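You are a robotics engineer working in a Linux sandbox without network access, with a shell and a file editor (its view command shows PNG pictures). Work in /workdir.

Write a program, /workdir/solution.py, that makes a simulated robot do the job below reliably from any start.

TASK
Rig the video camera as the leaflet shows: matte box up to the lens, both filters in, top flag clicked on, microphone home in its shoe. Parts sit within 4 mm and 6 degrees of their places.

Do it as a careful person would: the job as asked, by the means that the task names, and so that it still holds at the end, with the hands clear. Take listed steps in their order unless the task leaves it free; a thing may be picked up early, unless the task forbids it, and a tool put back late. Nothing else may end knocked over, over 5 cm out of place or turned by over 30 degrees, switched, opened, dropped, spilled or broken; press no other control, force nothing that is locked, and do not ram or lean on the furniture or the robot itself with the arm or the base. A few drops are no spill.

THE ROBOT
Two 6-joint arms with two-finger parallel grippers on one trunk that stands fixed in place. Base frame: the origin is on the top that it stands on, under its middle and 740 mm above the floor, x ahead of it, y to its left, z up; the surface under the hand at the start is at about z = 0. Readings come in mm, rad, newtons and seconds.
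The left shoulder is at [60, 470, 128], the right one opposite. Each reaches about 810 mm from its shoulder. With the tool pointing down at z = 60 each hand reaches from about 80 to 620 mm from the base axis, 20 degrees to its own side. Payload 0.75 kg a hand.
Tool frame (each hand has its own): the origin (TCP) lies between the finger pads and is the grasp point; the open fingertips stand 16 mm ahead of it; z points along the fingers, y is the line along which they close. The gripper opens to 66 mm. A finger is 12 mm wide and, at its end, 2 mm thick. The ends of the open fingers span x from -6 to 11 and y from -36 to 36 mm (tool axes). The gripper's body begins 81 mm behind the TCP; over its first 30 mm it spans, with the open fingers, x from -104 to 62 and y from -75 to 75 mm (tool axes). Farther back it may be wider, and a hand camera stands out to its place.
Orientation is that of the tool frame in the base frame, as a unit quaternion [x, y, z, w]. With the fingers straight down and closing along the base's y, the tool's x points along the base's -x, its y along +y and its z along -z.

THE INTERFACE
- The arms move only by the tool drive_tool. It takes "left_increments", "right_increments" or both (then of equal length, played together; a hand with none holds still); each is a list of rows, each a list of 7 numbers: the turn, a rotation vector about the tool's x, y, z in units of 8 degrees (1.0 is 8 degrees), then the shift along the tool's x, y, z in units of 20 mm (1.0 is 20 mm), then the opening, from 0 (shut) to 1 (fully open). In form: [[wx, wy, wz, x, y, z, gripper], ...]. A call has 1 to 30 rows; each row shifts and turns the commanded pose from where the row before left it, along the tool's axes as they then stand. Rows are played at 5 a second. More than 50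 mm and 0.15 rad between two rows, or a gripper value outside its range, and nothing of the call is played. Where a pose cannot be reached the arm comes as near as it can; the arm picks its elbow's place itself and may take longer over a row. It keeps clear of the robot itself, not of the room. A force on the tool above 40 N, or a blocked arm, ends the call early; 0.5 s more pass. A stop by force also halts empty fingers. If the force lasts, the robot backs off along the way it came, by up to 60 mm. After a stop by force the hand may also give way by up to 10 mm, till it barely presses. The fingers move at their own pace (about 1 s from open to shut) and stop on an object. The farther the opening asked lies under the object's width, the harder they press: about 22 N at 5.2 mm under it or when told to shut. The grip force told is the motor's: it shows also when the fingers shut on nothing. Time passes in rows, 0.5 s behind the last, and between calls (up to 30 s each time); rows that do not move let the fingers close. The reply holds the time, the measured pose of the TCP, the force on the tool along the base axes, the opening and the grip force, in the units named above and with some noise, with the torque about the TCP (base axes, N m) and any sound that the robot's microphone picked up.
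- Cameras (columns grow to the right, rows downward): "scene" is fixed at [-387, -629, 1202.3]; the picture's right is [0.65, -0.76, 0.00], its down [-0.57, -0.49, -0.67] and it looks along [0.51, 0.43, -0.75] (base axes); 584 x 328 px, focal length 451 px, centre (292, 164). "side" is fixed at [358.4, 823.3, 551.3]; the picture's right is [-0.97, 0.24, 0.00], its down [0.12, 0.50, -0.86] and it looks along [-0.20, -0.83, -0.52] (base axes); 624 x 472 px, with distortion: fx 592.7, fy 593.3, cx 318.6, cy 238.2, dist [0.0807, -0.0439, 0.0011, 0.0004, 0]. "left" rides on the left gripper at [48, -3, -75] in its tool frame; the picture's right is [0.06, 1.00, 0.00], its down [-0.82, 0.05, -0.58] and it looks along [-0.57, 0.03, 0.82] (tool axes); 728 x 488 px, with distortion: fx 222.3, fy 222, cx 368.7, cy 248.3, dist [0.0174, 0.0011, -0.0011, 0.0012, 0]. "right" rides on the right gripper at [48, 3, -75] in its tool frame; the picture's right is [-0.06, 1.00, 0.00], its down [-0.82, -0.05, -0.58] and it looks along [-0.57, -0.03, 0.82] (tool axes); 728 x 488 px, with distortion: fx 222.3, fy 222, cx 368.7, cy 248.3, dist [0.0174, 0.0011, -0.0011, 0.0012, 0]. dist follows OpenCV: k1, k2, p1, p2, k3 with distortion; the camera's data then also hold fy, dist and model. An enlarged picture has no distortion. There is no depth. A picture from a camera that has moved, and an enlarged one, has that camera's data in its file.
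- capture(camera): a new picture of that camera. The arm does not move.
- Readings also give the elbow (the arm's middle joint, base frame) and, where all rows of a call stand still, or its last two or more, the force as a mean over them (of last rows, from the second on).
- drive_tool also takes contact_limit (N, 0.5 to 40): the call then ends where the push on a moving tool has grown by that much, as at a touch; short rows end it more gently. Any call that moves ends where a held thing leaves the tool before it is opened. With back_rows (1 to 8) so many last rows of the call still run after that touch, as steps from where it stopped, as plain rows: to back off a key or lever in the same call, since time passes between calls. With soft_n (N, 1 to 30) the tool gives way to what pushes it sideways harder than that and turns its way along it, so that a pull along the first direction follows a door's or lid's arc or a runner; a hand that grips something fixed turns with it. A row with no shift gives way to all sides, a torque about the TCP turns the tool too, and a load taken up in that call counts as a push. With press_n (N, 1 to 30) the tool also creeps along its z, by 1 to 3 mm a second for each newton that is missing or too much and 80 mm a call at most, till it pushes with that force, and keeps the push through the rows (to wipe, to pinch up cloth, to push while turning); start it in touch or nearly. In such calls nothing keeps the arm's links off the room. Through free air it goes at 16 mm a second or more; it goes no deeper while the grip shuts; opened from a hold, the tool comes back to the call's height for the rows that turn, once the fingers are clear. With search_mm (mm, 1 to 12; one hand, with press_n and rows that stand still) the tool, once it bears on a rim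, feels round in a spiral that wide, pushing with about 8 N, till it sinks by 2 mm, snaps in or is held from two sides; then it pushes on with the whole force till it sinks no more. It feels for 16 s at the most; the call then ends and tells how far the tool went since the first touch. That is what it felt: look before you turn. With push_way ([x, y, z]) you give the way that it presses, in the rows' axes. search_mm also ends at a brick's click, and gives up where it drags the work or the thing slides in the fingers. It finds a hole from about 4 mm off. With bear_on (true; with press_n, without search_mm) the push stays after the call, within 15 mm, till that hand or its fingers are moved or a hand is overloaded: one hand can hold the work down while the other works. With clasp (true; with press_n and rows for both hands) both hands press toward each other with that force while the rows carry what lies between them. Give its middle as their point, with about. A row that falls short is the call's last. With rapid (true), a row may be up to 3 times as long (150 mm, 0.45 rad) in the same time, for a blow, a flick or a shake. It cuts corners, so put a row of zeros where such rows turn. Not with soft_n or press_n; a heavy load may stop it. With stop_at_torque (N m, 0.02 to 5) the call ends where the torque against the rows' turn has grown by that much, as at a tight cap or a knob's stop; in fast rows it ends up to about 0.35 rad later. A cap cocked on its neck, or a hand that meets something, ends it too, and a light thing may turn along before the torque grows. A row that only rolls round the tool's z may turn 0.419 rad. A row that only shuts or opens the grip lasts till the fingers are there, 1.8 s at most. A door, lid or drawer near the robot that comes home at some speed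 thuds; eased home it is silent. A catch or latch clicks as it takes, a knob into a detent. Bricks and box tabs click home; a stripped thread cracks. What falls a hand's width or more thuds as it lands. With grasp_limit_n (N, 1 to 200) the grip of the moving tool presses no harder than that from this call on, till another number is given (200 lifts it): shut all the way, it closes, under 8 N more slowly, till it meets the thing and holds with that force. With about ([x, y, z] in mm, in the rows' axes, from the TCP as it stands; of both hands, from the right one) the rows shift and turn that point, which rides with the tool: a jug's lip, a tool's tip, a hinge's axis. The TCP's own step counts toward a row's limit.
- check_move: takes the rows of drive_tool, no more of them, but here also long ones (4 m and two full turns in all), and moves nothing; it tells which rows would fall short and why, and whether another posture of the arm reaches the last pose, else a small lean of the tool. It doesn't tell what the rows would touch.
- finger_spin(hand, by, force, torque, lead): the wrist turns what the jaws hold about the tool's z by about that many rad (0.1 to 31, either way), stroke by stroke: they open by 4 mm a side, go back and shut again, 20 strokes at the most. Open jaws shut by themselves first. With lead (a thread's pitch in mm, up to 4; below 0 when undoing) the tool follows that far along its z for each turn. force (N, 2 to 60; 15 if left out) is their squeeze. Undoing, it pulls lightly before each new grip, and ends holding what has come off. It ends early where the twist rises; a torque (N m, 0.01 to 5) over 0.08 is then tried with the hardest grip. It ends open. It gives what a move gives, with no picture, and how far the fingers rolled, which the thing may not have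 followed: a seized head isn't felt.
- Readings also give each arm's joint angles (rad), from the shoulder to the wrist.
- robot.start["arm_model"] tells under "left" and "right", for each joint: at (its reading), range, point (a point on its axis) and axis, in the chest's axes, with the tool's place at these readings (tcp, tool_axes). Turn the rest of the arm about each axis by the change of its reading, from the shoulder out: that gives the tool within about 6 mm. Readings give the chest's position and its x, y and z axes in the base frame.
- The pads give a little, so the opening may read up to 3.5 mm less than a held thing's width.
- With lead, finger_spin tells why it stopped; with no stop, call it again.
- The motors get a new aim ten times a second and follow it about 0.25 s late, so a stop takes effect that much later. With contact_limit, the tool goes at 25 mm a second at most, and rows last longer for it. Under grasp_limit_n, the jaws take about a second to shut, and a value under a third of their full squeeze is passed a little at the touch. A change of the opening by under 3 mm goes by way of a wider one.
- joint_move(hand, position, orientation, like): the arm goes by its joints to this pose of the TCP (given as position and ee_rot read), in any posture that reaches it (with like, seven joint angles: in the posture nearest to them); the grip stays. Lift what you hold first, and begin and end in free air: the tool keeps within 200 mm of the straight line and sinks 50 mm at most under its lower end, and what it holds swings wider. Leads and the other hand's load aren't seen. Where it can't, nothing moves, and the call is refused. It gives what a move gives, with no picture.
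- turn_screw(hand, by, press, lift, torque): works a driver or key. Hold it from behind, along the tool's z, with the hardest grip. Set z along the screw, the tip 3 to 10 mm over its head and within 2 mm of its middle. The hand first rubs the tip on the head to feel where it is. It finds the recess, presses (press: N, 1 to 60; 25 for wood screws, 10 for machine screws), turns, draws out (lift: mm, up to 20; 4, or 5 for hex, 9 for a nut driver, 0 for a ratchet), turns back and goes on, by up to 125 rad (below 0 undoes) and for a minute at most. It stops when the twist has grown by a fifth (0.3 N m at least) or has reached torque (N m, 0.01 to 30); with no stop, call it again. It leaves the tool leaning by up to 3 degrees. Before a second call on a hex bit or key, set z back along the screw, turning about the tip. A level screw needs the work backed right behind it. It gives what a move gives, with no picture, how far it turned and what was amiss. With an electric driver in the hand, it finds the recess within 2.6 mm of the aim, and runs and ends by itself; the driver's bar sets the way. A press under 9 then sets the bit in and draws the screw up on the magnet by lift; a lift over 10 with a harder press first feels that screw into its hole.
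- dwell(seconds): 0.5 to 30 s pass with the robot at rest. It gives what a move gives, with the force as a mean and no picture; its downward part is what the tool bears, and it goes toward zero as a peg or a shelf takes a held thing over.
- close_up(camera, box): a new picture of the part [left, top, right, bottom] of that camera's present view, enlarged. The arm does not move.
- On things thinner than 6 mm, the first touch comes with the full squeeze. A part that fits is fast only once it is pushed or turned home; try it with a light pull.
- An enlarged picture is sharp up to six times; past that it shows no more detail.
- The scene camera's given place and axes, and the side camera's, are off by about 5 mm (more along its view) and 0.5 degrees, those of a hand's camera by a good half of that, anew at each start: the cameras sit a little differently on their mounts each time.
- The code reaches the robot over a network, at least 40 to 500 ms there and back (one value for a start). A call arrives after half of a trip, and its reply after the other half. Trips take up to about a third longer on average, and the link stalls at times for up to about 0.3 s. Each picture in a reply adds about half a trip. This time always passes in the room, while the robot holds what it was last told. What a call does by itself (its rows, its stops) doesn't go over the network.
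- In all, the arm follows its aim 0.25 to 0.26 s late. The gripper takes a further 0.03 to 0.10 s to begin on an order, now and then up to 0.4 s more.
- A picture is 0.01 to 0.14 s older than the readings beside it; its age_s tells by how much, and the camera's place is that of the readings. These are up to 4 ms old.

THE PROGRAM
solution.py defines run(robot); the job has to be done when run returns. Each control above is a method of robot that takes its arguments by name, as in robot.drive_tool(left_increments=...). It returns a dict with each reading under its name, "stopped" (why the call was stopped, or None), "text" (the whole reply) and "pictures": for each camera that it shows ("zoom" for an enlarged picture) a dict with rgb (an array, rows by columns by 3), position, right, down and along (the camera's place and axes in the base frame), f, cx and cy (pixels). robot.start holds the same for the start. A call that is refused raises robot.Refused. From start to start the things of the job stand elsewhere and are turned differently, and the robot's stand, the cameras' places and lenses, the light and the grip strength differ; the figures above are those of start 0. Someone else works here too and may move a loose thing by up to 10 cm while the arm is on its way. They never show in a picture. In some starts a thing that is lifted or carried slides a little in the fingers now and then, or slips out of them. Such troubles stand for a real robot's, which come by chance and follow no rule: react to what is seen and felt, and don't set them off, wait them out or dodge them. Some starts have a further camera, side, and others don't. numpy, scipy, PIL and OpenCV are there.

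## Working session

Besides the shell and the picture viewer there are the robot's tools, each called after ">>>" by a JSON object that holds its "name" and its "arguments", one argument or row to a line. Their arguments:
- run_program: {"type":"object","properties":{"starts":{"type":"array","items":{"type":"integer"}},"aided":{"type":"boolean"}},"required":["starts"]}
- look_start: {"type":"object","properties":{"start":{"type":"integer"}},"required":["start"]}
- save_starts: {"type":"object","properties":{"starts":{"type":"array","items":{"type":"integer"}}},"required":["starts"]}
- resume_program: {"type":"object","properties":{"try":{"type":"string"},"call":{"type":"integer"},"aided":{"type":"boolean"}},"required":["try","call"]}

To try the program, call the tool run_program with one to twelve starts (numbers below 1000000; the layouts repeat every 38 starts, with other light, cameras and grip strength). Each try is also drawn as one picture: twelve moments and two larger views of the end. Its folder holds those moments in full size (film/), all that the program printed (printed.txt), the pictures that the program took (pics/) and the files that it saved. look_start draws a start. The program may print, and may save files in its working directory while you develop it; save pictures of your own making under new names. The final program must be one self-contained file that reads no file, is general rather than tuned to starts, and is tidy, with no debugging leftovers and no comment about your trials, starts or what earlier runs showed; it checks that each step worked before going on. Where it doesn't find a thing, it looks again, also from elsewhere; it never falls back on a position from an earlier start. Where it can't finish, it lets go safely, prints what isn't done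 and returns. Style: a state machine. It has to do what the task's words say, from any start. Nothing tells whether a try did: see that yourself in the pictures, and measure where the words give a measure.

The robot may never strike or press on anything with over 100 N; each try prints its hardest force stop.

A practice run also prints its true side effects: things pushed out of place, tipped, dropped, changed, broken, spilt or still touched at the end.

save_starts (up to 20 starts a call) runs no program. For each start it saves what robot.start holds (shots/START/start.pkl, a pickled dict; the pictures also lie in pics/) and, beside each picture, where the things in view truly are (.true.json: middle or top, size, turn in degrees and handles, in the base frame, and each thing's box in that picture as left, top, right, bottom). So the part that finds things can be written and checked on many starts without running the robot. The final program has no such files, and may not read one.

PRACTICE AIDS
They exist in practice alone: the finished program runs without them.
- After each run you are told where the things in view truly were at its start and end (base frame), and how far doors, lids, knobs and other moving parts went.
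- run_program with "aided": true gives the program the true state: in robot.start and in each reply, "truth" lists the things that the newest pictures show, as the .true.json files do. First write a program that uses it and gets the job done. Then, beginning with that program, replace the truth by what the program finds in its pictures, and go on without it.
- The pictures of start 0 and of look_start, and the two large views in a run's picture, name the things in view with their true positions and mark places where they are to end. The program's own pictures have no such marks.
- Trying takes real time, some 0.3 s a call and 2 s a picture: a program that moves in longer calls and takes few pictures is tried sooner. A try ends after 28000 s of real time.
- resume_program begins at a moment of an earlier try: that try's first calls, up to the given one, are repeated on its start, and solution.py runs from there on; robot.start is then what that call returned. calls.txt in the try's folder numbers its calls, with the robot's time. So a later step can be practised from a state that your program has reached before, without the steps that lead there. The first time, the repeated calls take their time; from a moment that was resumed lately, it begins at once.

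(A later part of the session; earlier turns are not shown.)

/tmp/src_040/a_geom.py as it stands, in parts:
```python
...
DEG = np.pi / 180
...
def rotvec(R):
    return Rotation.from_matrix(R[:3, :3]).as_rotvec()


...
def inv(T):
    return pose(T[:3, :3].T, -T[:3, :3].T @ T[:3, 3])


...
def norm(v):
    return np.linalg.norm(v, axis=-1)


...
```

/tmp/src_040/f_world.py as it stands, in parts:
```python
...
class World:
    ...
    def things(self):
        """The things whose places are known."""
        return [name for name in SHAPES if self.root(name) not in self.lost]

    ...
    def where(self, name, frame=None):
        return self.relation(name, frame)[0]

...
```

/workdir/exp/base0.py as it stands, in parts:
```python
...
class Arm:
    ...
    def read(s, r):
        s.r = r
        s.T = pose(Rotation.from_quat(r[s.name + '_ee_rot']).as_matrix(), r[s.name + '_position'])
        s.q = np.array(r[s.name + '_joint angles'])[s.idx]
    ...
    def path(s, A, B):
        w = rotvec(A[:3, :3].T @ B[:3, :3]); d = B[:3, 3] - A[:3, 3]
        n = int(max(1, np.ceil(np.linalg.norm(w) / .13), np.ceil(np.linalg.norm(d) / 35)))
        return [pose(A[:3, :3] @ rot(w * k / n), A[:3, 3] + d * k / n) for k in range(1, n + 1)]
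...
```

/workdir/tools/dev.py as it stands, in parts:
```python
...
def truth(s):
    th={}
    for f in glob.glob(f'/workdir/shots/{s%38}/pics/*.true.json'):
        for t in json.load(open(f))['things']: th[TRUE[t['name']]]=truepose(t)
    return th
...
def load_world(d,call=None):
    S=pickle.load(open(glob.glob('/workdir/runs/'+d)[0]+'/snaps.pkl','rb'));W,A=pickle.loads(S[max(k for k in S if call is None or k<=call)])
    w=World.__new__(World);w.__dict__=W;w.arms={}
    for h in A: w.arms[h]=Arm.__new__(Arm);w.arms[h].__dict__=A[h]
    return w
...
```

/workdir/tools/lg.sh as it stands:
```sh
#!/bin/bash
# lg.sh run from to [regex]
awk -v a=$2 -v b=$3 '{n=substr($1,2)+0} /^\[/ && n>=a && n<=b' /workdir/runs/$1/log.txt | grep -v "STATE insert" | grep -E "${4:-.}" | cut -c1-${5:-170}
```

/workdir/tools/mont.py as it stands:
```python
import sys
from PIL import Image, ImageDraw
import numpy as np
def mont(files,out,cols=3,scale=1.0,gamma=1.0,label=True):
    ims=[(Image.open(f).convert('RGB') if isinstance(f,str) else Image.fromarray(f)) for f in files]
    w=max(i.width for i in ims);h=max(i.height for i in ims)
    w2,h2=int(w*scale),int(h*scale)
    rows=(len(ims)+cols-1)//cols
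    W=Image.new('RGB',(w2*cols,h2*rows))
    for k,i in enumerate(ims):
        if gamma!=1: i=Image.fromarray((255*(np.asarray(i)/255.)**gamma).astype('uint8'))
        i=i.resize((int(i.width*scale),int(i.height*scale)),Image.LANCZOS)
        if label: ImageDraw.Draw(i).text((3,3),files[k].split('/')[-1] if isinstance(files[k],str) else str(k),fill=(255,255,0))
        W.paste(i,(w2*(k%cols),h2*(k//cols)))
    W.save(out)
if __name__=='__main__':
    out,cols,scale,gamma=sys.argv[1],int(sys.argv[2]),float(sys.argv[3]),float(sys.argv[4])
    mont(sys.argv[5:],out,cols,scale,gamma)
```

```bash
cd /workdir; cp -r src /tmp/src_042; cat > /tmp/lf5.py <<'E'
exec(open('/workdir/tools/dev.py').read())
import re
N=0;L=collections.defaultdict(list)
for d in sorted(glob.glob(f'/workdir/runs/0*_start*')):
    n=os.path.basename(d);s=int(n.split('start')[1])
    if int(n[:3])<17 or not os.path.exists(d+'/snaps.pkl'): continue
    log=open(d+'/log.txt').read()
    m=re.search(r'\[(\d+) (\d+)s\] STATE choose',log)
    if not m or not log.split('\n')[2].endswith('STATE survey None'): continue
    w=load_world(n,int(m[1]));t=truth(s);N+=1
    L[s%38].append((n,w.where('leaflet')[:2,3]))
    if int(n[:3])<int(sys.argv[1]): continue
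    bad=[k+(' LOST' if k not in w.things() else str((w.where(k)-t[k])[:3,3].round().astype(int))+'%.0f'%(norm(rotvec(inv(t[k])@w.where(k)))/DEG)) for k in t if k not in w.things() or norm((w.where(k)-t[k])[:3,3])>18 or norm(rotvec(inv(t[k])@w.where(k)))>8*DEG]
    if bad or int(m[2])>130: print(n,m[2]+'s',*bad)
for k,v in L.items():
    med=np.median([p for _,p in v],0)
    for n,p in v:
        if norm(p-med)>20 and int(n[:3])>=41: print('leaflet',n,p-med)
print(N)
E
python3 /tmp/lf5.py 17; grep -h "leaflet" runs/042_*/log.txt | cut -c1-100
```

```text
019_start10 30s red[ 23 -36   0]119 blue[  30 -118    0]118 stand[ 26 -76   0]118
021_start33 22s red[-14  47   0]2 blue[-14  47   0]2 stand[-14  47   0]0 leaflet[  3 -19   0]0
022_start37 116s leaflet[106 154  -1]4
027_start104 10s box[ 10 -20   0]1 red[-8 51  0]0 blue[-9 50  0]2 mic[ 14 -23   0]1 flag[ 10 -20   0]1 rig[ 11 -20   0]0 stand[-8 51  0]0 leaflet[ 11 -17   0]1
027_start78 8s box[10 21  0]1 red[-1 68  0]13 blue[10 67  0]13 mic[ 1 21  0]1 flag[14 21 -1]0 rig[ 8 22  0]1 leaflet[13 23  0]1 stand[ 5 68  0]13
027_start79 55s red[12 45  0]180 blue[-20 -45   0]180 stand[-4  1  0]180
027_start86 10s box[23  1  0]27 red[  2 -26   0]63 blue[ 52 -23   0]63 stand[ 27 -24   0]63
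030_start71 606s box[166 143  22]52 red[-189 -297   75]15 blue[-76 -79  -4]92
031_start22 291s box[172 -30  22]112 red[  -9 -153   29]91
032_start54 1329s box[ 60 113  22]113 red[163 -55  -4]142
040_start166 76s leaflet[ 13 -17   0]1
040_start174 93s leaflet[ 199 -288    0]7
leaflet 042_start189 [-51.21 -76.5 ]
141
[17 29s]   fit right leaflet q0.96 n272 s2 (-5.0 -9.6 3.4 | -0.7 0.5 -0.3) 
[16 28s]   fit right leaflet q0.83 n224 s2 (7.4 -3.3 -1.2 | -0.1 0.5 -1.2) 
[16 28s]   fit right leaflet q0.79 n288 s3 (7.3 0.2 1.6 | -0.8 -0.4 0.2) 
[16 27s]   fit right leaflet q0.92 n251 s2 (-4.0 -4.4 4.3 | 0.6 0.2 -0.0) 
[16 29s]   fit right leaflet q0.93 n204 s1 (-4.0 -5.5 0.2 | -1.2 -0.0 -0.1) 
[16 29s]   fit right leaflet q0.97 n289 s3 (4.6 -9.6 -1.0 | -0.5 -0.7 -0.0) 
[16 30s]   fit right leaflet q0.96 n286 s4 (10.4 -7.3 -0.5 | -0.6 0.4 -0.7) 
[16 27s]   fit right leaflet q0.94 n268 s1 (6.9 2.9 2.9 | 0.3 -0.1 1.4) 
[27 43s]   fit right leaflet q0.46 n236 s3 (10.0 0.2 -7.1 | -0.3 -0.9 -0.6) 
[45 68s]   fit right leaflet q0.88 n294 s3 (-6.5 -2.9 1.3 | -0.3 -0.2 -0.8) 
[16 26s]   fit left leaflet q0.97 n242 s0 (-2.5 -1.3 -0.4 | -0.4 -0.1 0.2) 
[17 24s]   fit right leaflet q0.91 n247 s2 (0.9 -5.8 3.4 | 0.6 0.0 -0.1) 
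[17 30s]   fit left leaflet q0.96 n291 s1 (1.0 -4.3 1.4 | -0.3 -0.3 0.5) 
```

```bash
cd /workdir; cat src/l_fit.py
```

```text
# ----------------------------------------------------------------- fitting

class Fitting:
    """One part in one hand, on its way into its place."""

    def __init__(self, hands, name, hand, grip):
        self.hands, self.world, self.vision = hands, hands.world, hands.vision
        self.name, self.hand, self.grip = name, hand, grip
        self.part, self.host, self.arm = PARTS[name], PLACES[name][0], hands.arms[hand]
        self.balks, self.stuck, self.aside, self.lag = 0, False, np.zeros(2), np.zeros(6)
        self.hold_at_entry = None

    def pick_up(self, back=0):
        """The hand's pose for taking the part where it lies, or so far back from that."""
        return backed(self.world.where(self.name) @ self.grip.pose, back)

    def held(self):
        return self.arm.opening == 0 and max(self.grip.width - 5, 0.7) < self.arm.gap < self.grip.width + 4

    def depth(self):
        return self.hands.depth(self.name)

    def entered(self):
        """Whether the whole nose has been seen to go in."""
        return self.hold_at_entry is not None

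    def engaged(self):
        return self.entered() or self.hands.engaged(self.name)

    def nearly_home(self):
        return self.entered() and self.depth() > self.part.slide - 5

    def hold(self):
        """The hand's pose on the part. Once in, that swivels between the pads, and the hand need not follow."""
        T = self.world.where(self.hand, self.name)
        swivel = rotvec(inv(self.hold_at_entry) @ T)[1] if self.entered() else 0.0
        return T @ shift(*PAD) @ turn((np.clip(swivel, -2 * DEG, 2 * DEG) - swivel) * Y) @ shift(*-PAD)

    def box_gap(self):
        """How far the box that takes this part stands from the lens."""
        return self.hands.miss('box')[0] if self.host == 'box' else 0.0

    def goal(self, depth, aside=(0, 0)):
        """The hand's pose for the part to be so far in. A part that is in the box draws the box toward the lens."""
        part, place = self.part, self.hands.home(self.name)
        if self.host == 'box' and self.engaged():
            draw = np.clip(self.box_gap() + 0.7, 0, 0.5 + 4 * self.depth() / part.slide)
            place = place @ shift(-draw)
            if self.entered():
                place = self.hands.home('box', max(self.box_gap() - draw, -0.7)) @ PLACES[self.name][1]
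        cant = part.cant * np.clip(2 - depth / (part.bite + 3), 0, 1)
        lead = part.lead + (depth - part.slide) * part.way + aside @ part.across
        return place @ shift(*lead) @ turn(cant) @ shift(*-part.lead) @ self.hold()

    def move(self, *poses, pace=2.0, force=np.zeros(3)):
        """Glides through the poses and pushes with the force, given in the part's axes, at its leading point."""
        push = self.hands.home(self.name)[:3, :3] @ force, apply(self.world.where(self.name, self.hand), self.part.lead)
        stopped = self.arm.creep(self.hands.stations(self.hand, poses) + self.lag, pace, False, push)
        if stopped or not self.held():
            raise Setback(stopped or f'the {TITLES[self.name]} is no longer in the hand')

    def insist(self, goal, pace):
        """Moves to the goal, and from then on aims the joints further by some of what they fell short."""
        def limited(turns, mm):
            return turns / max(1, norm(turns * Arm.LEVER) / mm)

        self.move(goal, pace=pace)
        short = self.world.joints_for(self.hand, goal) - self.arm.q
        self.lag = limited(0.9 * self.lag + 0.6 * limited(short, 4), 7 if self.entered() else 3)

    def look(self, camera):
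        """Looks at the nose and its opening, or at the whole part once the nose is in; tells what was seen."""
        shape, own = SHAPES[self.name], camera == self.hand
        if self.depth() > self.part.bite or (own and self.name == 'box'):
            spans = np.c_[shape.low - 20, shape.high + 20]
        else:
            spans = self.part.nose[:, None] + np.outer([28, shape.high[1] + 24, 28], [-1, 1])
        names = [self.name, self.host][::1 if own else -1] + ['rig'] * (self.host == 'box')
        return self.vision.look(camera, names, apply(self.world.where(self.name), corners(*spans)))

    def gauge(self):
        """Measures how the part sits in the hand, where it may have slid and swivelled; tells if that worked."""
        world, cameras, pads = self.world, (self.hand, *self.vision.fixed, OTHER[self.hand]), shift(*PAD)
        world.loosen(self.name, spread6(1.5, 3), world.where(self.hand, self.name) @ pads)
        if not self.held() or self.vision.look(self.hand, [self.name]):
            return self.held()
        reach = norm(apply(world.where(self.name, self.hand), SHAPES[self.name].points) - PAD).max()
        around = apply(world.where(self.hand), PAD + reach * directions(30))
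        poses = [pads @ turn(swivel * DEG * Y) @ inv(self.grip.pose @ pads) for swivel in range(-105, 106, 15)]
        return self.vision.decide(self.name, self.hand, poses, spread6((5, 1, 5), (4, 6, 4)), pads,
                                  {camera: self.vision.shoot(camera, around) for camera in cameras})

    def slipped(self):
        """Whether the part sits quite otherwise in the hand than it was taken."""
        change = offset(inv(self.grip.pose) @ self.hold())
        return norm(change[:3]) > 8 or norm(change[3:]) > 10 * DEG

    def as_held(self):
        return self.hand, self.grip._replace(pose=self.hold())

    def inspect(self):
        """Measures the part against what takes it, allowing that all of them have given a little."""
        world, seen = self.world, []
        world.loosen(self.name, spread6(0.3, (0.5, 1.2, 0.5)), self.grip.pose @ shift(*PAD))
        world.unsettle('rig', 0.2, 0.1)
        if self.host == 'box':
            world.loosen('box', spread6((1.0, 0.1, 0.1), (0.1, 0.4, 0.3)), shift(-8, 0, 16))
        for camera in (self.hand, OTHER[self.hand], *self.vision.fixed):
            seen += self.look(camera)
            if min(seen.count(self.name), seen.count(self.host)) > 1:
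                break
        for name in (self.name, self.host):
            if name not in seen:
                raise Setback(f'the {TITLES[name]} is not where it should be')
        if self.depth() < 1.5:
            self.hold_at_entry = None
        elif not self.entered() and self.engaged() and self.depth() > self.part.bite:
            self.hold_at_entry = self.hold()
        for name in [self.name] * self.entered() + ['box'] * (self.host == 'box'):
            self.hands.confine(name)

    def line_up(self):
        """Holds the part just short of its opening, and square to it."""
        self.lag = np.zeros(6)
        self.move(self.goal(-3.5, self.aside))
        self.inspect()
        if self.depth() < 0:
            lead = self.world.where(self.name, self.hand) @ shift(*self.part.lead)
            self.hands.trim(self.hand, self.goal(-3.5, self.aside), lead, spread6(0.4 + 1.5 * abs(self.part.way), 0.6))

    def probe(self, depth):
        """Goes on to that depth and pushes lightly while circling."""
        self.insist(self.goal(depth, self.aside), 1.2)
        swing, force = min(0.7 + 0.3 * self.balks, 1.8), min(1.5 + 0.25 * self.balks, 3.0)
        circles = [self.goal(depth, self.aside + swing * np.sin(a / 4) * np.array([np.cos(a), np.sin(a)]))
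                   for a in np.linspace(0, 4 * np.pi, 11)]
        self.move(*circles, pace=0.8, force=force * self.part.way)

    def advance(self):
        """One step further in: by feel at the opening or where the part sticks, else in a longer stride."""
        before = max(self.depth(), 0)
        if self.stuck or not self.entered():
            stride = 1.5
            self.probe(before + stride)
        else:
            stride = min(before + 4, 18, self.part.slide - before)
            self.insist(self.goal(before + stride), 2)
        self.inspect()
        self.stuck = self.depth() - before < max(1, 0.4 * stride) or not (self.engaged() or self.depth() < 1.5)
        if self.stuck and not self.nearly_home():
            self.balks += 1
            self.aside = np.array([np.cos(2.4 * self.balks), np.sin(2.4 * self.balks)]) * (self.balks > 3)
            if self.engaged():
                self.ease_back(2)
            else:
                self.line_up()

    def ease_back(self, mm):
        self.move(self.goal(self.depth() - mm - norm(self.lag * Arm.LEVER) / 3, self.aside))
        self.inspect()

    def press(self, force):
        """Pushes the part home, and eases off again."""
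        self.move(self.goal(self.part.slide + 1), pace=1, force=force * self.part.way)
        self.insist(self.goal(self.part.slide), 1)
        self.inspect()

    def shortfall(self):
        """How far the part, or the box that takes it, is from its stop."""
        return max(-self.hands.miss(self.name)[:3] @ self.part.way, self.box_gap())

    def back_out(self):
        """Draws a part that has barely entered out again, step by step; tells whether it is free."""
        for _ in range(5):
            if -2 < self.depth() < 20 and not self.nearly_home():
                self.ease_back(7)
        return self.depth() < 0
```

>>> {"name": "run_program", "arguments": {
  "starts": [190,191,192,193,194,195,196,197,198,199,200,201]
}}

```text
start 190: the program ran to its end; ended at 734 s after 403 calls; force stops 0; side effects: none; picture: runs/043_start190/film.png
truly, at the start (base frame, mm): matte box middle [185.0, -155.0, 75.0], turned 160.0 degrees; red filter middle [310.0, 344.0, 61.0], turned -118.0 degrees; blue filter middle [333.0, 387.0, 61.0], turned -118.0 degrees; orange microphone middle [342.0, 211.0, 22.0], turned 107.0 degrees; top flag middle [386.0, -307.0, 8.0], turned 42.0 degrees; video camera middle [218.0, 70.0, 88.0], turned -90.0 degrees; filter stand middle [322.0, 366.0, 15.0], turned -118.0 degrees; leaflet middle [498.0, 4.0, 133.0], turned -90.0 degrees
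truly, at the end (base frame, mm): matte box middle [218.0, -17.0, 97.0], turned -91.0 degrees; red filter middle [218.0, 2.0, 136.0], turned -91.0 degrees; blue filter middle [218.0, -11.0, 136.0], turned -91.0 degrees; orange microphone middle [218.0, 133.0, 190.0], turned -90.0 degrees; top flag middle [218.0, -61.0, 172.0], turned -90.0 degrees; filter stand middle [319.0, 368.0, 15.0], turned -118.0 degrees; video camera middle [218.0, 70.0, 88.0], turned -90.0 degrees
The video camera is rigged.
box b0 0.6>1.0; red b1 0.3>0.3; blue b0 0.3>2.6; box b0 0.6>1.2; flag b0 -0.8>0.7; mic b0 0.7>0.8

start 191: the program ran to its end; ended at 761 s after 386 calls; force stops 0; side effects: none; picture: runs/043_start191/film.png
truly, at the start (base frame, mm): matte box middle [135.0, -220.0, 75.0], turned 80.0 degrees; red filter middle [469.0, 257.0, 61.0], turned -122.0 degrees; blue filter middle [494.0, 297.0, 61.0], turned -122.0 degrees; orange microphone middle [212.0, 292.0, 22.0], turned 174.0 degrees; top flag middle [312.0, -334.0, 8.0], turned 170.0 degrees; video camera middle [318.0, 70.0, 88.0], turned -90.0 degrees; filter stand middle [481.0, 277.0, 15.0], turned -122.0 degrees
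truly, at the end (base frame, mm): matte box middle [318.0, -18.0, 97.0], turned -90.0 degrees; red filter middle [318.0, 2.0, 136.0], turned -90.0 degrees; blue filter middle [318.0, -11.0, 136.0], turned -90.0 degrees; orange microphone middle [318.0, 133.0, 190.0], turned -90.0 degrees; top flag middle [318.0, -61.0, 172.0], turned -90.0 degrees; video camera middle [318.0, 70.0, 88.0], turned -90.0 degrees; filter stand middle [482.0, 277.0, 15.0], turned -122.0 degrees
lift: stopped in row 15 (left hand): the held thing left the tool; the commanded pose is now the measured one
  [130] +Z1(472,258,60) ? l26 lean36 >fit
The video camera is rigged.
box b0 0.2>0.4; red b0 0.8>1.0; blue b0 0.8>1.4; flag b1 0.4>0.8; mic b0 0.8>0.7

start 192: the program ran to its end; ended at 660 s after 379 calls; force stops 0; side effects: none; picture: runs/043_start192/film.png
truly, at the start (base frame, mm): matte box middle [232.0, -311.0, 75.0], turned 30.0 degrees; red filter middle [272.0, 165.0, 61.0], turned -92.0 degrees; blue filter middle [274.0, 212.0, 61.0], turned -92.0 degrees; orange microphone middle [50.0, 246.0, 22.0], turned 4.0 degrees; top flag middle [286.0, -511.0, 8.0], turned 142.0 degrees; video camera middle [218.0, -80.0, 88.0], turned -90.0 degrees; leaflet middle [481.0, -229.0, 133.0], turned -89.0 degrees; filter stand middle [273.0, 189.0, 15.0], turned -92.0 degrees
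truly, at the end (base frame, mm): matte box middle [218.0, -169.0, 97.0], turned -90.0 degrees; red filter middle [218.0, -150.0, 136.0], turned -90.0 degrees; blue filter middle [218.0, -163.0, 136.0], turned -90.0 degrees; orange microphone middle [218.0, -17.0, 190.0], turned -90.0 degrees; top flag middle [218.0, -212.0, 172.0], turned -90.0 degrees; leaflet middle [481.0, -229.0, 133.0], turned -89.0 degrees; filter stand middle [273.0, 189.0, 15.0], turned -92.0 degrees; video camera middle [218.0, -80.0, 88.0], turned -90.0 degrees
The video camera is rigged.
box b0 0.1>0.4; red b0 1.8>1.9; blue b0 0.9>-0.3; RELOC; flag b0 0.5>2.0; mic b1 2.0>1.9

start 193: the program ran to its end; ended at 936 s after 440 calls; force stops 0; side effects: none; picture: runs/043_start193/film.png
truly, at the start (base frame, mm): matte box middle [43.0, -241.0, 75.0], turned 163.0 degrees; red filter middle [343.0, 112.0, 61.0], turned -110.0 degrees; blue filter middle [359.0, 157.0, 61.0], turned -110.0 degrees; orange microphone middle [226.0, 289.0, 22.0], turned -54.0 degrees; top flag middle [161.0, -286.0, 8.0], turned 8.0 degrees; video camera middle [268.0, -80.0, 88.0], turned -90.0 degrees; filter stand middle [351.0, 134.0, 15.0], turned -110.0 degrees; leaflet middle [492.0, -269.0, 133.0], turned -80.0 degrees
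truly, at the end (base frame, mm): matte box middle [268.0, -168.0, 97.0], turned -90.0 degrees; red filter middle [268.0, -148.0, 136.0], turned -90.0 degrees; blue filter middle [268.0, -161.0, 136.0], turned -90.0 degrees; orange microphone middle [268.0, -17.0, 190.0], turned -90.0 degrees; top flag middle [268.0, -211.0, 172.0], turned -90.0 degrees; leaflet middle [492.0, -269.0, 133.0], turned -80.0 degrees; filter stand middle [350.0, 133.0, 15.0], turned -110.0 degrees; video camera middle [268.0, -80.0, 88.0], turned -90.0 degrees
insert: stopped in row 14 (right hand): the held thing left the tool; the commanded pose is now the measured one
  [94] -X0(282,-365,28) ? r21 lean50 >set_down+Z0(80,-140,75)
  [112] +Z0(80,-139,74) ? r56 lean0 >fit
The video camera is rigged.
box b0 0.3>0.1; red b0 -1.2>0.2; blue b0 0.3>-0.0; flag b0 0.7>0.6; mic b1 0.5>0.8

start 194: the program ran to its end; ended at 668 s after 365 calls; force stops 0; side effects: none; picture: runs/043_start194/film.png
truly, at the start (base frame, mm): matte box middle [186.0, -66.0, 75.0], turned 110.0 degrees; red filter middle [443.0, 264.0, 61.0], turned -92.0 degrees; blue filter middle [445.0, 312.0, 61.0], turned -92.0 degrees; orange microphone middle [135.0, 194.0, 22.0], turned -108.0 degrees; top flag middle [348.0, -214.0, 8.0], turned -174.0 degrees; video camera middle [318.0, 70.0, 88.0], turned -90.0 degrees; filter stand middle [444.0, 288.0, 15.0], turned -92.0 degrees
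truly, at the end (base frame, mm): matte box middle [318.0, -18.0, 97.0], turned -90.0 degrees; red filter middle [319.0, 2.0, 136.0], turned -90.0 degrees; blue filter middle [319.0, -11.0, 136.0], turned -90.0 degrees; orange microphone middle [319.0, 133.0, 190.0], turned -90.0 degrees; top flag middle [318.0, -61.0, 172.0], turned -90.0 degrees; filter stand middle [446.0, 288.0, 15.0], turned -93.0 degrees; video camera middle [318.0, 70.0, 88.0], turned -90.0 degrees
The video camera is rigged.
box b0 0.5>0.4; red b0 1.7>2.2; blue b0 -0.9>0.4; flag b0 0.8>-0.4; RELOC; mic b0 -0.4>1.2

start 195: the program ran to its end; ended at 1195 s after 510 calls; force stops 0; side effects: none; picture: runs/043_start195/film.png
truly, at the start (base frame, mm): matte box middle [179.0, -85.0, 75.0], turned -160.0 degrees; red filter middle [431.0, 345.0, 61.0], turned -63.0 degrees; blue filter middle [410.0, 388.0, 61.0], turned -63.0 degrees; orange microphone middle [137.0, 178.0, 22.0], turned 105.0 degrees; top flag middle [239.0, -266.0, 8.0], turned -174.0 degrees; filter stand middle [421.0, 367.0, 15.0], turned -63.0 degrees; video camera middle [318.0, 70.0, 88.0], turned -90.0 degrees
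truly, at the end (base frame, mm): matte box middle [318.0, -18.0, 97.0], turned -90.0 degrees; red filter middle [318.0, 2.0, 136.0], turned -90.0 degrees; blue filter middle [319.0, -11.0, 136.0], turned -90.0 degrees; orange microphone middle [318.0, 133.0, 190.0], turned -90.0 degrees; top flag middle [318.0, -61.0, 172.0], turned -90.0 degrees; filter stand middle [419.0, 366.0, 15.0], turned -64.0 degrees; video camera middle [318.0, 70.0, 88.0], turned -90.0 degrees
The video camera is rigged.
box b0 -0.3>0.5; red b0 0.5>1.4; blue b1 -0.2>0.1; flag b6 -3.7>0.6; flag b0 0.8>2.1; mic b1 2.0>2.8; flag b0 0.3>1.1

start 196: the program ran to its end; ended at 686 s after 363 calls; force stops 0; side effects: none; picture: runs/043_start196/film.png
truly, at the start (base frame, mm): matte box middle [170.0, -171.0, 75.0], turned -141.0 degrees; red filter middle [356.0, 344.0, 61.0], turned -121.0 degrees; blue filter middle [381.0, 386.0, 61.0], turned -121.0 degrees; orange microphone middle [177.0, 172.0, 22.0], turned -49.0 degrees; top flag middle [297.0, -382.0, 8.0], turned -170.0 degrees; video camera middle [318.0, 70.0, 88.0], turned -90.0 degrees; filter stand middle [368.0, 365.0, 15.0], turned -121.0 degrees; leaflet middle [555.0, 16.0, 133.0], turned -104.0 degrees
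truly, at the end (base frame, mm): matte box middle [318.0, -17.0, 97.0], turned -90.0 degrees; red filter middle [318.0, 3.0, 136.0], turned -90.0 degrees; blue filter middle [318.0, -10.0, 136.0], turned -90.0 degrees; orange microphone middle [317.0, 133.0, 190.0], turned -90.0 degrees; top flag middle [318.0, -61.0, 172.0], turned -90.0 degrees; filter stand middle [366.0, 364.0, 15.0], turned -121.0 degrees; video camera middle [318.0, 70.0, 88.0], turned -90.0 degrees
The video camera is rigged.
box b1 0.1>0.3; red b0 0.3>1.0; blue b0 -0.6>0.4; flag b0 -0.3>0.1; mic b0 0.1>0.7

start 197: the program ran to its end; ended at 606 s after 343 calls; force stops 0; side effects: none; picture: runs/043_start197/film.png
truly, at the start (base frame, mm): matte box middle [80.0, -204.0, 75.0], turned 94.0 degrees; red filter middle [485.0, 213.0, 61.0], turned -72.0 degrees; blue filter middle [470.0, 259.0, 61.0], turned -72.0 degrees; orange microphone middle [254.0, 349.0, 22.0], turned 158.0 degrees; top flag middle [270.0, -274.0, 8.0], turned 28.0 degrees; video camera middle [318.0, 70.0, 88.0], turned -90.0 degrees; filter stand middle [478.0, 236.0, 15.0], turned -72.0 degrees
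truly, at the end (base frame, mm): matte box middle [318.0, -18.0, 97.0], turned -90.0 degrees; red filter middle [318.0, 2.0, 136.0], turned -90.0 degrees; blue filter middle [318.0, -11.0, 136.0], turned -90.0 degrees; orange microphone middle [318.0, 133.0, 190.0], turned -90.0 degrees; top flag middle [318.0, -61.0, 172.0], turned -90.0 degrees; video camera middle [318.0, 70.0, 88.0], turned -90.0 degrees; filter stand middle [477.0, 236.0, 15.0], turned -72.0 degrees
The video camera is rigged.
box b0 0.4>0.3; red b0 0.8>1.4; blue b0 -0.9>0.4; flag b0 0.1>-0.5; mic b0 -0.5>0.5

start 198: the program ran to its end; ended at 641 s after 366 calls; force stops 0; side effects: none; picture: runs/043_start198/film.png
truly, at the start (base frame, mm): matte box middle [372.0, -221.0, 75.0], turned 141.0 degrees; red filter middle [280.0, 317.0, 61.0], turned -111.0 degrees; blue filter middle [298.0, 362.0, 61.0], turned -111.0 degrees; orange microphone middle [412.0, 223.0, 22.0], turned 95.0 degrees; top flag middle [171.0, -308.0, 8.0], turned 27.0 degrees; video camera middle [318.0, 70.0, 88.0], turned -90.0 degrees; filter stand middle [289.0, 340.0, 15.0], turned -111.0 degrees
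truly, at the end (base frame, mm): matte box middle [318.0, -18.0, 97.0], turned -91.0 degrees; red filter middle [318.0, 2.0, 136.0], turned -91.0 degrees; blue filter middle [318.0, -11.0, 136.0], turned -91.0 degrees; orange microphone middle [318.0, 133.0, 190.0], turned -90.0 degrees; top flag middle [318.0, -61.0, 172.0], turned -90.0 degrees; filter stand middle [289.0, 339.0, 15.0], turned -112.0 degrees; video camera middle [318.0, 70.0, 88.0], turned -90.0 degrees
The video camera is rigged.
box b0 0.4>0.7; red b0 0.6>1.1; blue b0 0.1>0.9; flag b0 1.0>1.0; RELOC; mic b0 1.0>0.4

start 199: the program ran to its end; ended at 729 s after 373 calls; force stops 0; side effects: none; picture: runs/043_start199/film.png
truly, at the start (base frame, mm): matte box middle [358.0, -106.0, 75.0], turned 94.0 degrees; red filter middle [418.0, 301.0, 61.0], turned -84.0 degrees; blue filter middle [413.0, 349.0, 61.0], turned -84.0 degrees; orange microphone middle [197.0, 266.0, 22.0], turned -160.0 degrees; top flag middle [268.0, -393.0, 8.0], turned 42.0 degrees; video camera middle [318.0, 70.0, 88.0], turned -90.0 degrees; filter stand middle [415.0, 325.0, 15.0], turned -84.0 degrees
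truly, at the end (base frame, mm): matte box middle [318.0, -18.0, 97.0], turned -90.0 degrees; red filter middle [318.0, 2.0, 136.0], turned -90.0 degrees; blue filter middle [318.0, -11.0, 136.0], turned -90.0 degrees; orange microphone middle [318.0, 134.0, 190.0], turned -90.0 degrees; top flag middle [318.0, -61.0, 172.0], turned -90.0 degrees; filter stand middle [411.0, 325.0, 15.0], turned -83.0 degrees; video camera middle [318.0, 70.0, 88.0], turned -90.0 degrees
The video camera is rigged.
box b0 0.4>0.6; red b0 0.6>1.4; blue b0 -0.4>0.6; RELOC; flag b0 -0.5>0.4; mic b0 0.4>0.9

start 200: the program ran to its end; ended at 668 s after 348 calls; force stops 0; side effects: none; picture: runs/043_start200/film.png
truly, at the start (base frame, mm): matte box middle [227.0, -352.0, 75.0], turned 13.0 degrees; red filter middle [397.0, 148.0, 61.0], turned -54.0 degrees; blue filter middle [369.0, 187.0, 61.0], turned -54.0 degrees; orange microphone middle [270.0, 287.0, 22.0], turned -177.0 degrees; top flag middle [19.0, -290.0, 8.0], turned -147.0 degrees; video camera middle [268.0, -80.0, 88.0], turned -90.0 degrees; filter stand middle [383.0, 167.0, 15.0], turned -54.0 degrees; leaflet middle [530.0, -322.0, 133.0], turned -87.0 degrees
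truly, at the end (base frame, mm): matte box middle [268.0, -168.0, 97.0], turned -90.0 degrees; red filter middle [269.0, -148.0, 136.0], turned -90.0 degrees; blue filter middle [269.0, -161.0, 136.0], turned -90.0 degrees; orange microphone middle [268.0, -17.0, 190.0], turned -90.0 degrees; top flag middle [268.0, -211.0, 172.0], turned -90.0 degrees; leaflet middle [530.0, -322.0, 133.0], turned -87.0 degrees; filter stand middle [386.0, 167.0, 15.0], turned -54.0 degrees; video camera middle [268.0, -80.0, 88.0], turned -90.0 degrees
The video camera is rigged.
box b0 -0.1>0.4; red b0 -0.2>0.2; blue b0 0.5>1.2; flag b0 0.2>2.0; mic b0 1.9>1.1

start 201: the program ran to its end; ended at 675 s after 350 calls; force stops 0; side effects: none; picture: runs/043_start201/film.png
truly, at the start (base frame, mm): matte box middle [233.0, -127.0, 75.0], turned -147.0 degrees; red filter middle [405.0, 234.0, 61.0], turned -66.0 degrees; blue filter middle [386.0, 278.0, 61.0], turned -66.0 degrees; orange microphone middle [111.0, 239.0, 22.0], turned -63.0 degrees; top flag middle [190.0, -335.0, 8.0], turned 120.0 degrees; video camera middle [218.0, 70.0, 88.0], turned -90.0 degrees; filter stand middle [395.0, 256.0, 15.0], turned -66.0 degrees
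truly, at the end (base frame, mm): matte box middle [218.0, -18.0, 97.0], turned -90.0 degrees; red filter middle [218.0, 2.0, 136.0], turned -90.0 degrees; blue filter middle [218.0, -10.0, 136.0], turned -90.0 degrees; orange microphone middle [218.0, 133.0, 190.0], turned -90.0 degrees; top flag middle [218.0, -61.0, 172.0], turned -90.0 degrees; filter stand middle [395.0, 257.0, 15.0], turned -66.0 degrees; video camera middle [218.0, 70.0, 88.0], turned -90.0 degrees
The video camera is rigged.
box b0 0.3>0.2; red b0 0.8>1.0; blue b0 0.4>0.8; flag b0 1.1>1.7; mic b0 1.7>1.0
```

```bash
cd /workdir; grep -n "STATE" runs/043_start195/log.txt | grep -v insert | cut -c1-110 | sed -n '1,3p;30,52p'; a=$(grep "STATE observe flag" runs/043_start195/log.txt | head -1 | sed 's/\[\([0-9]*\) .*/\1/'); tools/lg.sh 043_start195 $a $((a+135)) "err|REPLY|SETBACK|STATE" 190
```

```text
3:[0 0s] STATE survey None
19:[27 39s] STATE choose None
20:[27 39s] STATE plan box
363:[238 536s] STATE release blue left gap 24.80 (-3.3 -0.1 -1.7 | -0.6 4.8 -0.1)
371:[242 544s] STATE check_box blue
377:[246 558s] STATE choose blue
378:[246 558s] STATE plan flag
380:[249 568s] STATE approach flag
385:[258 591s] STATE grasp flag
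387:[260 593s] STATE lift flag right gap 41.30 (0.2 0.1 -0.8 | 0.5 -0.0 -0.1)
389:[262 599s] STATE carry flag right gap 41.30 (0.4 0.1 -1.4 | 0.8 0.5 0.4)
399:[270 616s] STATE observe flag right gap 41.30 (0.5 0.1 -1.0 | 0.3 -2.0 -0.0)
533:[343 795s] STATE seat flag right gap 41.30 (0.7 0.1 -1.3 | 0.3 -2.0 0.0)
542:[347 802s] STATE release flag right gap 41.30 (0.9 0.1 -1.3 | 0.4 -2.4 -0.0)
548:[351 810s] STATE check_box flag
554:[356 830s] STATE choose flag
555:[356 830s] STATE plan flag
557:[359 841s] STATE approach flag
567:[367 862s] STATE grasp flag
569:[369 864s] STATE observe flag right gap 41.30 (-0.3 0.1 -0.5 | 0.1 0.2 -0.1)
578:[372 871s] STATE seat flag right gap 41.30 (-0.2 0.1 -0.5 | 0.1 0.0 -0.1)
586:[376 878s] STATE release flag right gap 41.30 (-0.2 0.1 -0.4 | -0.0 -0.1 -0.2)
592:[380 886s] STATE check_box flag
598:[384 900s] STATE choose flag
599:[384 900s] STATE plan mic
601:[387 911s] STATE approach mic
[270 616s] STATE observe flag right gap 41.30 (0.5 0.1 -1.0 | 0.3 -2.0 -0.0)
[273 624s]  err d-19.5 (1.9 1.1 27.7 | -0.2 0.2 0.1) box (-0.3 -1.1 0.2 | -0.7 0.3 -0.3) grip (0.5 0.0 -1.2 | 0.0 -1.9 -0.0) b0 lag0.0
[276 630s]  err d1.2 (3.7 0.1 7.0 | -0.3 -0.2 -0.3) box (-3.6 -0.9 0.6 | -0.6 0.4 -0.3) grip (0.9 0.1 -1.5 | 0.1 -2.2 -0.1) b0 lag0.0
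[280 642s]  err d2.6 (2.7 0.5 5.5 | -0.3 -0.3 -0.5) box (-4.3 -0.8 0.8 | -0.5 0.6 -0.2) grip (1.0 0.1 -1.6 | 0.1 -2.1 -0.1) b0 lag1.9
[285 656s]  err d1.9 (-1.9 1.2 6.3 | 0.1 0.6 -0.5) box (-4.6 -0.6 0.9 | -0.4 0.7 -0.1) grip (0.9 0.1 -1.6 | 0.1 -2.1 -0.1) b0 lag2.6
[288 660s]  err d1.8 (-0.8 0.1 6.4 | -0.1 0.3 0.0) box (-4.8 -0.5 0.9 | -0.3 0.7 -0.1) grip (0.9 0.1 -1.5 | 0.2 -2.1 -0.1) b1 lag2.6
[293 674s]  err d1.9 (-1.1 -0.4 6.3 | 0.0 0.6 0.1) box (-4.7 -0.4 1.0 | -0.2 0.7 -0.1) grip (0.9 0.1 -1.5 | 0.2 -2.1 -0.1) b1 lag1.9
[296 678s]  err d1.7 (-0.1 -0.6 6.4 | -0.3 -0.2 0.0) box (-4.7 -0.4 1.0 | -0.2 0.7 -0.1) grip (0.8 0.1 -1.5 | 0.2 -2.1 -0.1) b2 lag1.9
[301 692s]  err d1.8 (0.1 -0.4 6.4 | -0.2 0.2 -0.1) box (-4.5 -0.3 1.0 | -0.1 0.6 -0.0) grip (0.8 0.1 -1.4 | 0.2 -2.1 -0.0) b2 lag3.0
[304 696s]  err d1.6 (1.0 -0.2 6.6 | -0.3 -0.5 -0.1) box (-4.8 -0.2 1.0 | -0.1 0.8 -0.0) grip (0.8 0.1 -1.4 | 0.2 -2.1 -0.1) b3 lag3.0
[309 711s]  err d1.8 (-0.1 -0.7 6.4 | -0.1 0.2 -0.1) box (-4.6 -0.2 1.1 | -0.1 0.7 0.0) grip (0.8 0.1 -1.3 | 0.3 -2.1 -0.0) b3 lag2.7
[312 715s]  err d1.5 (0.9 -1.2 6.7 | -0.5 -0.3 -0.2) box (-4.6 -0.1 1.1 | -0.0 0.7 -0.0) grip (0.8 0.0 -1.3 | 0.3 -2.1 -0.0) b4 lag2.7
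[317 731s]  err d1.8 (-1.0 -0.6 6.4 | 0.1 0.2 0.1) box (-4.8 -0.0 1.1 | -0.1 0.8 -0.0) grip (0.8 0.0 -1.3 | 0.3 -2.1 -0.1) b4 lag3.0
[320 735s]  err d-1.0 (-4.8 -0.4 9.1 | -0.4 -0.5 -0.4) box (1.3 0.1 -0.5 | 0.1 1.2 -0.1) grip (0.4 0.0 -0.9 | 0.2 -1.8 -0.1) b5 lag3.0
[325 752s]  err d0.9 (4.5 -2.6 7.2 | 0.1 0.6 0.1) box (-2.4 0.0 0.9 | 0.1 1.1 -0.2) grip (0.7 0.0 -1.3 | 0.3 -2.0 -0.1) b5 lag3.0
[328 757s]  err d-3.3 (3.2 0.2 11.4 | 0.0 0.2 0.2) box (-4.0 0.1 1.1 | 0.0 0.7 -0.0) grip (0.8 0.0 -1.4 | 0.4 -2.0 0.0) b6 lag0.0
[338 781s]  err d2.8 (2.7 0.6 5.4 | 0.0 -0.3 0.4) box (-4.3 0.1 1.2 | 0.0 0.7 -0.1) grip (0.8 0.1 -1.4 | 0.3 -2.0 0.0) b6 lag1.5
[343 795s]  err d8.4 (2.9 0.4 -0.2 | -0.0 -0.6 0.0) box (-4.4 0.2 1.1 | -0.1 0.8 -0.1) grip (0.7 0.1 -1.3 | 0.3 -2.0 0.0) b6 lag1.8
[343 795s] STATE seat flag right gap 41.30 (0.7 0.1 -1.3 | 0.3 -2.0 0.0)
[344 800s] REPLY None ['heard: snap']
[347 802s]  err d10.2 (3.3 -0.2 -2.0 | 0.3 0.6 -0.0) box (-3.4 0.3 1.2 | -0.2 -0.2 0.1) grip (0.9 0.1 -1.3 | 0.4 -2.4 -0.0) b6 lag1.5
[347 802s] STATE release flag right gap 41.30 (0.9 0.1 -1.3 | 0.4 -2.4 -0.0)
[351 810s]  err d9.6 (3.4 -0.1 -1.5 | 0.0 -0.2 0.0) box (-3.7 0.1 0.9 | -0.0 0.8 -0.1) grip  b6 lag1.5
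[351 810s] STATE check_box flag
[356 830s] STATE choose flag
[356 830s] STATE plan flag
[359 841s] STATE approach flag
[367 862s] STATE grasp flag
[369 864s] STATE observe flag right gap 41.30 (-0.3 0.1 -0.5 | 0.1 0.2 -0.1)
[372 871s]  err d7.9 (0.0 -0.1 0.3 | 0.4 0.1 0.1) box (0.6 -0.4 0.2 | -0.2 0.3 -0.0) grip (-0.2 0.1 -0.5 | 0.1 0.0 -0.1) b0 lag0.0
[372 871s] STATE seat flag right gap 41.30 (-0.2 0.1 -0.5 | 0.1 0.0 -0.1)
[376 878s]  err d7.6 (0.0 -0.0 0.5 | 0.1 -0.2 0.1) box (0.1 -0.4 0.2 | -0.2 0.2 -0.3) grip (-0.2 0.1 -0.4 | -0.0 -0.1 -0.2) b0 lag1.2
[376 878s] STATE release flag right gap 41.30 (-0.2 0.1 -0.4 | -0.0 -0.1 -0.2)
[380 886s]  err d7.6 (-0.1 -0.0 0.5 | 0.0 -0.0 0.0) box (0.8 -0.3 0.1 | -0.1 0.5 -0.2) grip  b0 lag1.2
[380 886s] STATE check_box flag
[384 900s] STATE choose flag
[384 900s] STATE plan mic
[387 911s] STATE approach mic
[398 936s] STATE grasp mic
[400 938s] STATE lift mic left gap 21.60 (-1.4 0.2 -0.7 | 0.3 -0.5 -0.1)
[402 945s] STATE carry mic left gap 21.60 (-6.1 0.1 -2.5 | 0.3 21.0 0.5)
```

```bash
cd /workdir; tools/lg.sh 043_start195 262 286 . 150; tools/lg.sh 043_start195 318 325 fit 150; cat tools/ov.py
```

```text
[262 599s]   fit right flag q0.86 n200 s0 (0.1 0.2 -0.5 | 0.4 -0.5 0.3) 
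[262 599s] STATE carry flag right gap 41.30 (0.4 0.1 -1.4 | 0.8 0.5 0.4)
[263 599s]   fit left rig q0.82 n184 s0 (-0.1 -0.4 -0.2 | -0.2 0.0 -0.1) 
[266 612s]   fit right flag q0.90 n203 s0 (-0.3 -0.1 -0.5 | -0.6 2.4 -0.1) 
[267 612s]   fit right flag q0.93 n197 s0 (-0.1 0.0 0.0 | 0.0 0.3 -0.0) 
[267 612s]   fit right box q0.76 n176 s1 (-0.0 -0.2 -0.7 | 0.0 0.2 0.3) 
[267 612s]   fit right rig q0.84 n223 s4 (-0.6 -0.3 -1.0 | -0.3 0.2 -0.4) 
[269 616s]   fit right flag q0.91 n204 s0 (0.0 -0.0 0.0 | -0.1 -0.1 -0.0) 
[270 616s]   fit right flag q0.94 n196 s0 (-0.1 -0.0 -0.0 | 0.1 0.3 -0.0) 
[270 616s]   fit right box q0.73 n205 s1 (-0.6 0.2 -0.0 | 0.1 0.1 0.1) 
[270 616s]   fit right rig q0.82 n209 s1 (-0.2 -0.2 -0.4 | -0.1 0.1 -0.3) 
[270 616s] STATE observe flag right gap 41.30 (0.5 0.1 -1.0 | 0.3 -2.0 -0.0)
[272 624s]   fit right flag q0.93 n195 s0 (-0.0 -0.0 -0.0 | 0.1 0.2 0.0) 
[272 624s]   fit right box q0.64 n206 s0 (-0.2 -0.1 -0.1 | -0.1 0.1 -0.2) 
[272 624s]   fit right box q0.63 n110 s8 (-3.4 6.8 -13.7 | 2.5 0.4 -0.2) WIDE
[272 624s]   fit right rig q0.82 n208 s1 (-0.1 -0.1 -0.3 | -0.1 0.1 -0.3) 
[273 624s]   fit left box q0.88 n300 s3 (-0.7 1.6 0.0 | 1.0 0.2 0.1) 
[273 624s]   fit left flag q0.90 n252 s4 (0.5 0.6 -0.5 | -0.5 -0.5 0.3) 
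[273 624s]  err d-19.5 (1.9 1.1 27.7 | -0.2 0.2 0.1) box (-0.3 -1.1 0.2 | -0.7 0.3 -0.3) grip (0.5 0.0 -1.2 | 0.0 -1.9 -0.0) b0 lag0.0
[275 630s]   fit right flag q0.84 n196 s0 (-0.0 -0.1 0.1 | 0.2 0.3 -0.1) 
[275 630s]   fit right box q0.63 n198 s4 (-3.2 -0.1 -0.3 | -0.1 -0.4 0.1) 
[275 630s]   fit right box q0.60 n243 s0 (0.2 0.2 -0.2 | 0.3 0.1 0.2) WIDE
[275 630s]   fit right rig q0.84 n96 s3 (0.7 -0.4 -1.1 | 0.1 -0.5 0.2) 
[276 630s]   fit left box q0.81 n305 s16 (2.8 -0.1 0.0 | 0.4 0.7 0.2) 
[276 630s]   fit left flag q0.82 n231 s13 (-1.4 0.2 -1.9 | -0.2 -0.1 0.2) 
[276 630s]   fit left rig q0.99 n21 s8 (-1.2 -0.3 -1.2 | 0.1 0.1 -0.1) 
[276 630s]  err d1.2 (3.7 0.1 7.0 | -0.3 -0.2 -0.3) box (-3.6 -0.9 0.6 | -0.6 0.4 -0.3) grip (0.9 0.1 -1.5 | 0.1 -2.2 -0.1) b0 lag0.0
[279 642s]   fit right flag q0.85 n196 s1 (-0.1 0.0 0.6 | 0.1 0.0 -0.0) 
[279 642s]   fit right box q0.68 n196 s3 (-0.8 0.1 -1.0 | -0.0 -0.2 0.3) 
[279 642s]   fit right rig q0.86 n97 s3 (-0.1 -0.3 -0.8 | 0.1 -0.4 0.2) 
[280 642s]   fit left box q0.81 n288 s8 (1.8 0.2 -0.4 | 0.4 0.4 0.0) 
[280 642s]   fit left flag q0.87 n219 s12 (-1.9 0.3 -0.8 | -0.1 0.1 0.1) 
[280 642s]   fit left rig q0.99 n21 s11 (-1.4 -0.2 -1.4 | 0.1 0.1 -0.1) 
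[280 642s]  err d2.6 (2.7 0.5 5.5 | -0.3 -0.3 -0.5) box (-4.3 -0.8 0.8 | -0.5 0.6 -0.2) grip (1.0 0.1 -1.6 | 0.1 -2.1 -0.1) b0 lag1.9
[284 656s]   fit right flag q0.90 n195 s1 (-0.2 -0.0 0.7 | 0.1 -0.0 -0.0) 
[284 656s]   fit right box q0.73 n267 s5 (-0.2 0.0 -1.7 | -0.0 -0.1 0.1) 
[284 656s]   fit right rig q0.79 n169 s2 (-0.6 -0.1 -0.7 | -0.2 0.1 -0.3) 
[285 656s]   fit left box q0.82 n297 s4 (1.3 0.1 -0.7 | 0.2 0.1 -0.1) 
[285 656s]   fit left flag q0.87 n219 s12 (-2.2 0.2 -0.3 | -0.2 0.0 0.1) 
[285 656s]   fit left rig q0.99 n22 s13 (-1.5 -0.2 -1.5 | 0.0 0.1 -0.1) 
[285 656s]  err d1.9 (-1.9 1.2 6.3 | 0.1 0.6 -0.5) box (-4.6 -0.6 0.9 | -0.4 0.7 -0.1) grip (0.9 0.1 -1.6 | 0.1 -2.1 -0.1) b0 lag2.6
[319 735s]   fit right flag q0.91 n197 s1 (-0.1 -0.0 0.5 | -0.0 0.1 -0.0) 
[319 735s]   fit right box q0.53 n219 s7 (1.6 0.1 -1.8 | 0.1 0.5 0.1) 
[319 735s]   fit right box q0.69 n299 s1 (6.2 1.6 -1.6 | 1.9 0.0 -0.0) WIDE
[319 735s]   fit right rig q0.80 n176 s2 (-3.3 -0.6 -1.0 | -0.0 -0.0 -0.3) 
[320 735s]   fit left box q0.77 n363 s26 (-4.1 -1.5 1.1 | -1.8 0.8 0.1) 
[320 735s]   fit left box q0.77 n364 s1 (-4.3 -1.5 1.1 | -1.8 0.9 0.1) WIDE
[320 735s]   fit left flag q0.85 n213 s5 (-0.6 -0.1 1.4 | -0.0 -0.5 0.0) 
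[320 735s]   fit left rig q0.81 n49 s1 (-0.4 0.1 -0.4 | -0.0 0.1 -0.0) 
[324 752s]   fit right flag q0.89 n197 s0 (0.0 -0.0 -0.1 | -0.0 0.4 -0.1) 
[324 752s]   fit right box q0.67 n204 s6 (-4.4 -0.1 0.6 | 0.1 -0.4 0.1) 
[324 752s]   fit right rig q0.73 n110 s3 (0.6 -0.2 -1.5 | -0.0 -0.3 0.1) 
[325 752s]   fit left box q0.81 n340 s8 (1.6 -0.0 1.2 | -0.1 0.4 -0.1) 
[325 752s]   fit left flag q0.84 n244 s15 (-2.0 0.1 -1.3 | 0.1 -0.2 0.0) 
[325 752s]   fit left rig q0.91 n42 s5 (-1.0 0.0 -0.9 | -0.0 0.1 0.0) 
# ov.py rundir cols scale call...
import sys,pickle,glob,numpy as np,cv2
sys.path.insert(0,'/workdir/tools')
from mont import mont
from PIL import Image
d=glob.glob('/workdir/runs/'+sys.argv[1])[0];S,calls,fits=pickle.load(open(d+'/log.pkl','rb'));ims=[];k=float(sys.argv[3])
files=sorted((f for f in glob.glob(d+'/pics/*.png') if '/000_' not in f[len(d):]),key=lambda f:int(f.split('/')[-1].split('_')[0]));pc=[i+1 for i,c in enumerate(calls) if c[2]['pictures']]
if len(files)!=len(pc): print('count',len(files),len(pc))
F=dict(zip(pc,files))
for a in sys.argv[4:]:
    a,*crop=a.split(':');raw=a.endswith('r');c=int(a.rstrip('r'))
    f=[F[c]] if c in F else []
    if not f: print('no picture',c);continue
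    im=np.uint8(255*(np.asarray(Image.open(f[0]).convert('RGB'))/255)**.6);im=cv2.resize(im,None,fx=k,fy=k,interpolation=cv2.INTER_AREA if k<1 else cv2.INTER_CUBIC)
    for x in fits:
        if x['call']==c and not raw:
            for u,v in (x['uv'].astype(float)+.5)*k-.5: 
                if k>1.6: cv2.circle(im,(int(round(u)),int(round(v))),1,(255,0,255) if im[min(int(v),im.shape[0]-1),min(int(u),im.shape[1]-1),1]>130 else (0,255,0),-1)
                else: im[min(int(round(v)),im.shape[0]-1),min(int(round(u)),im.shape[1]-1)]=(0,255,0) if x['q']>.45 else (255,0,255)
    if crop: l,t,r,b=[int(float(x)*k) for x in crop[0].split(',')];im=im[t:b,l:r].copy()
    cv2.putText(im,str(c),(20,14),0,.5,(255,255,0));ims.append(im)
mont(ims,'/workdir/view/a.png',int(sys.argv[2]),1.0,label=False)
```

```bash
cd /workdir; python3 tools/ov.py 043_start195 2 1.0 272 275 275r 276
```

```text
(no output)
```

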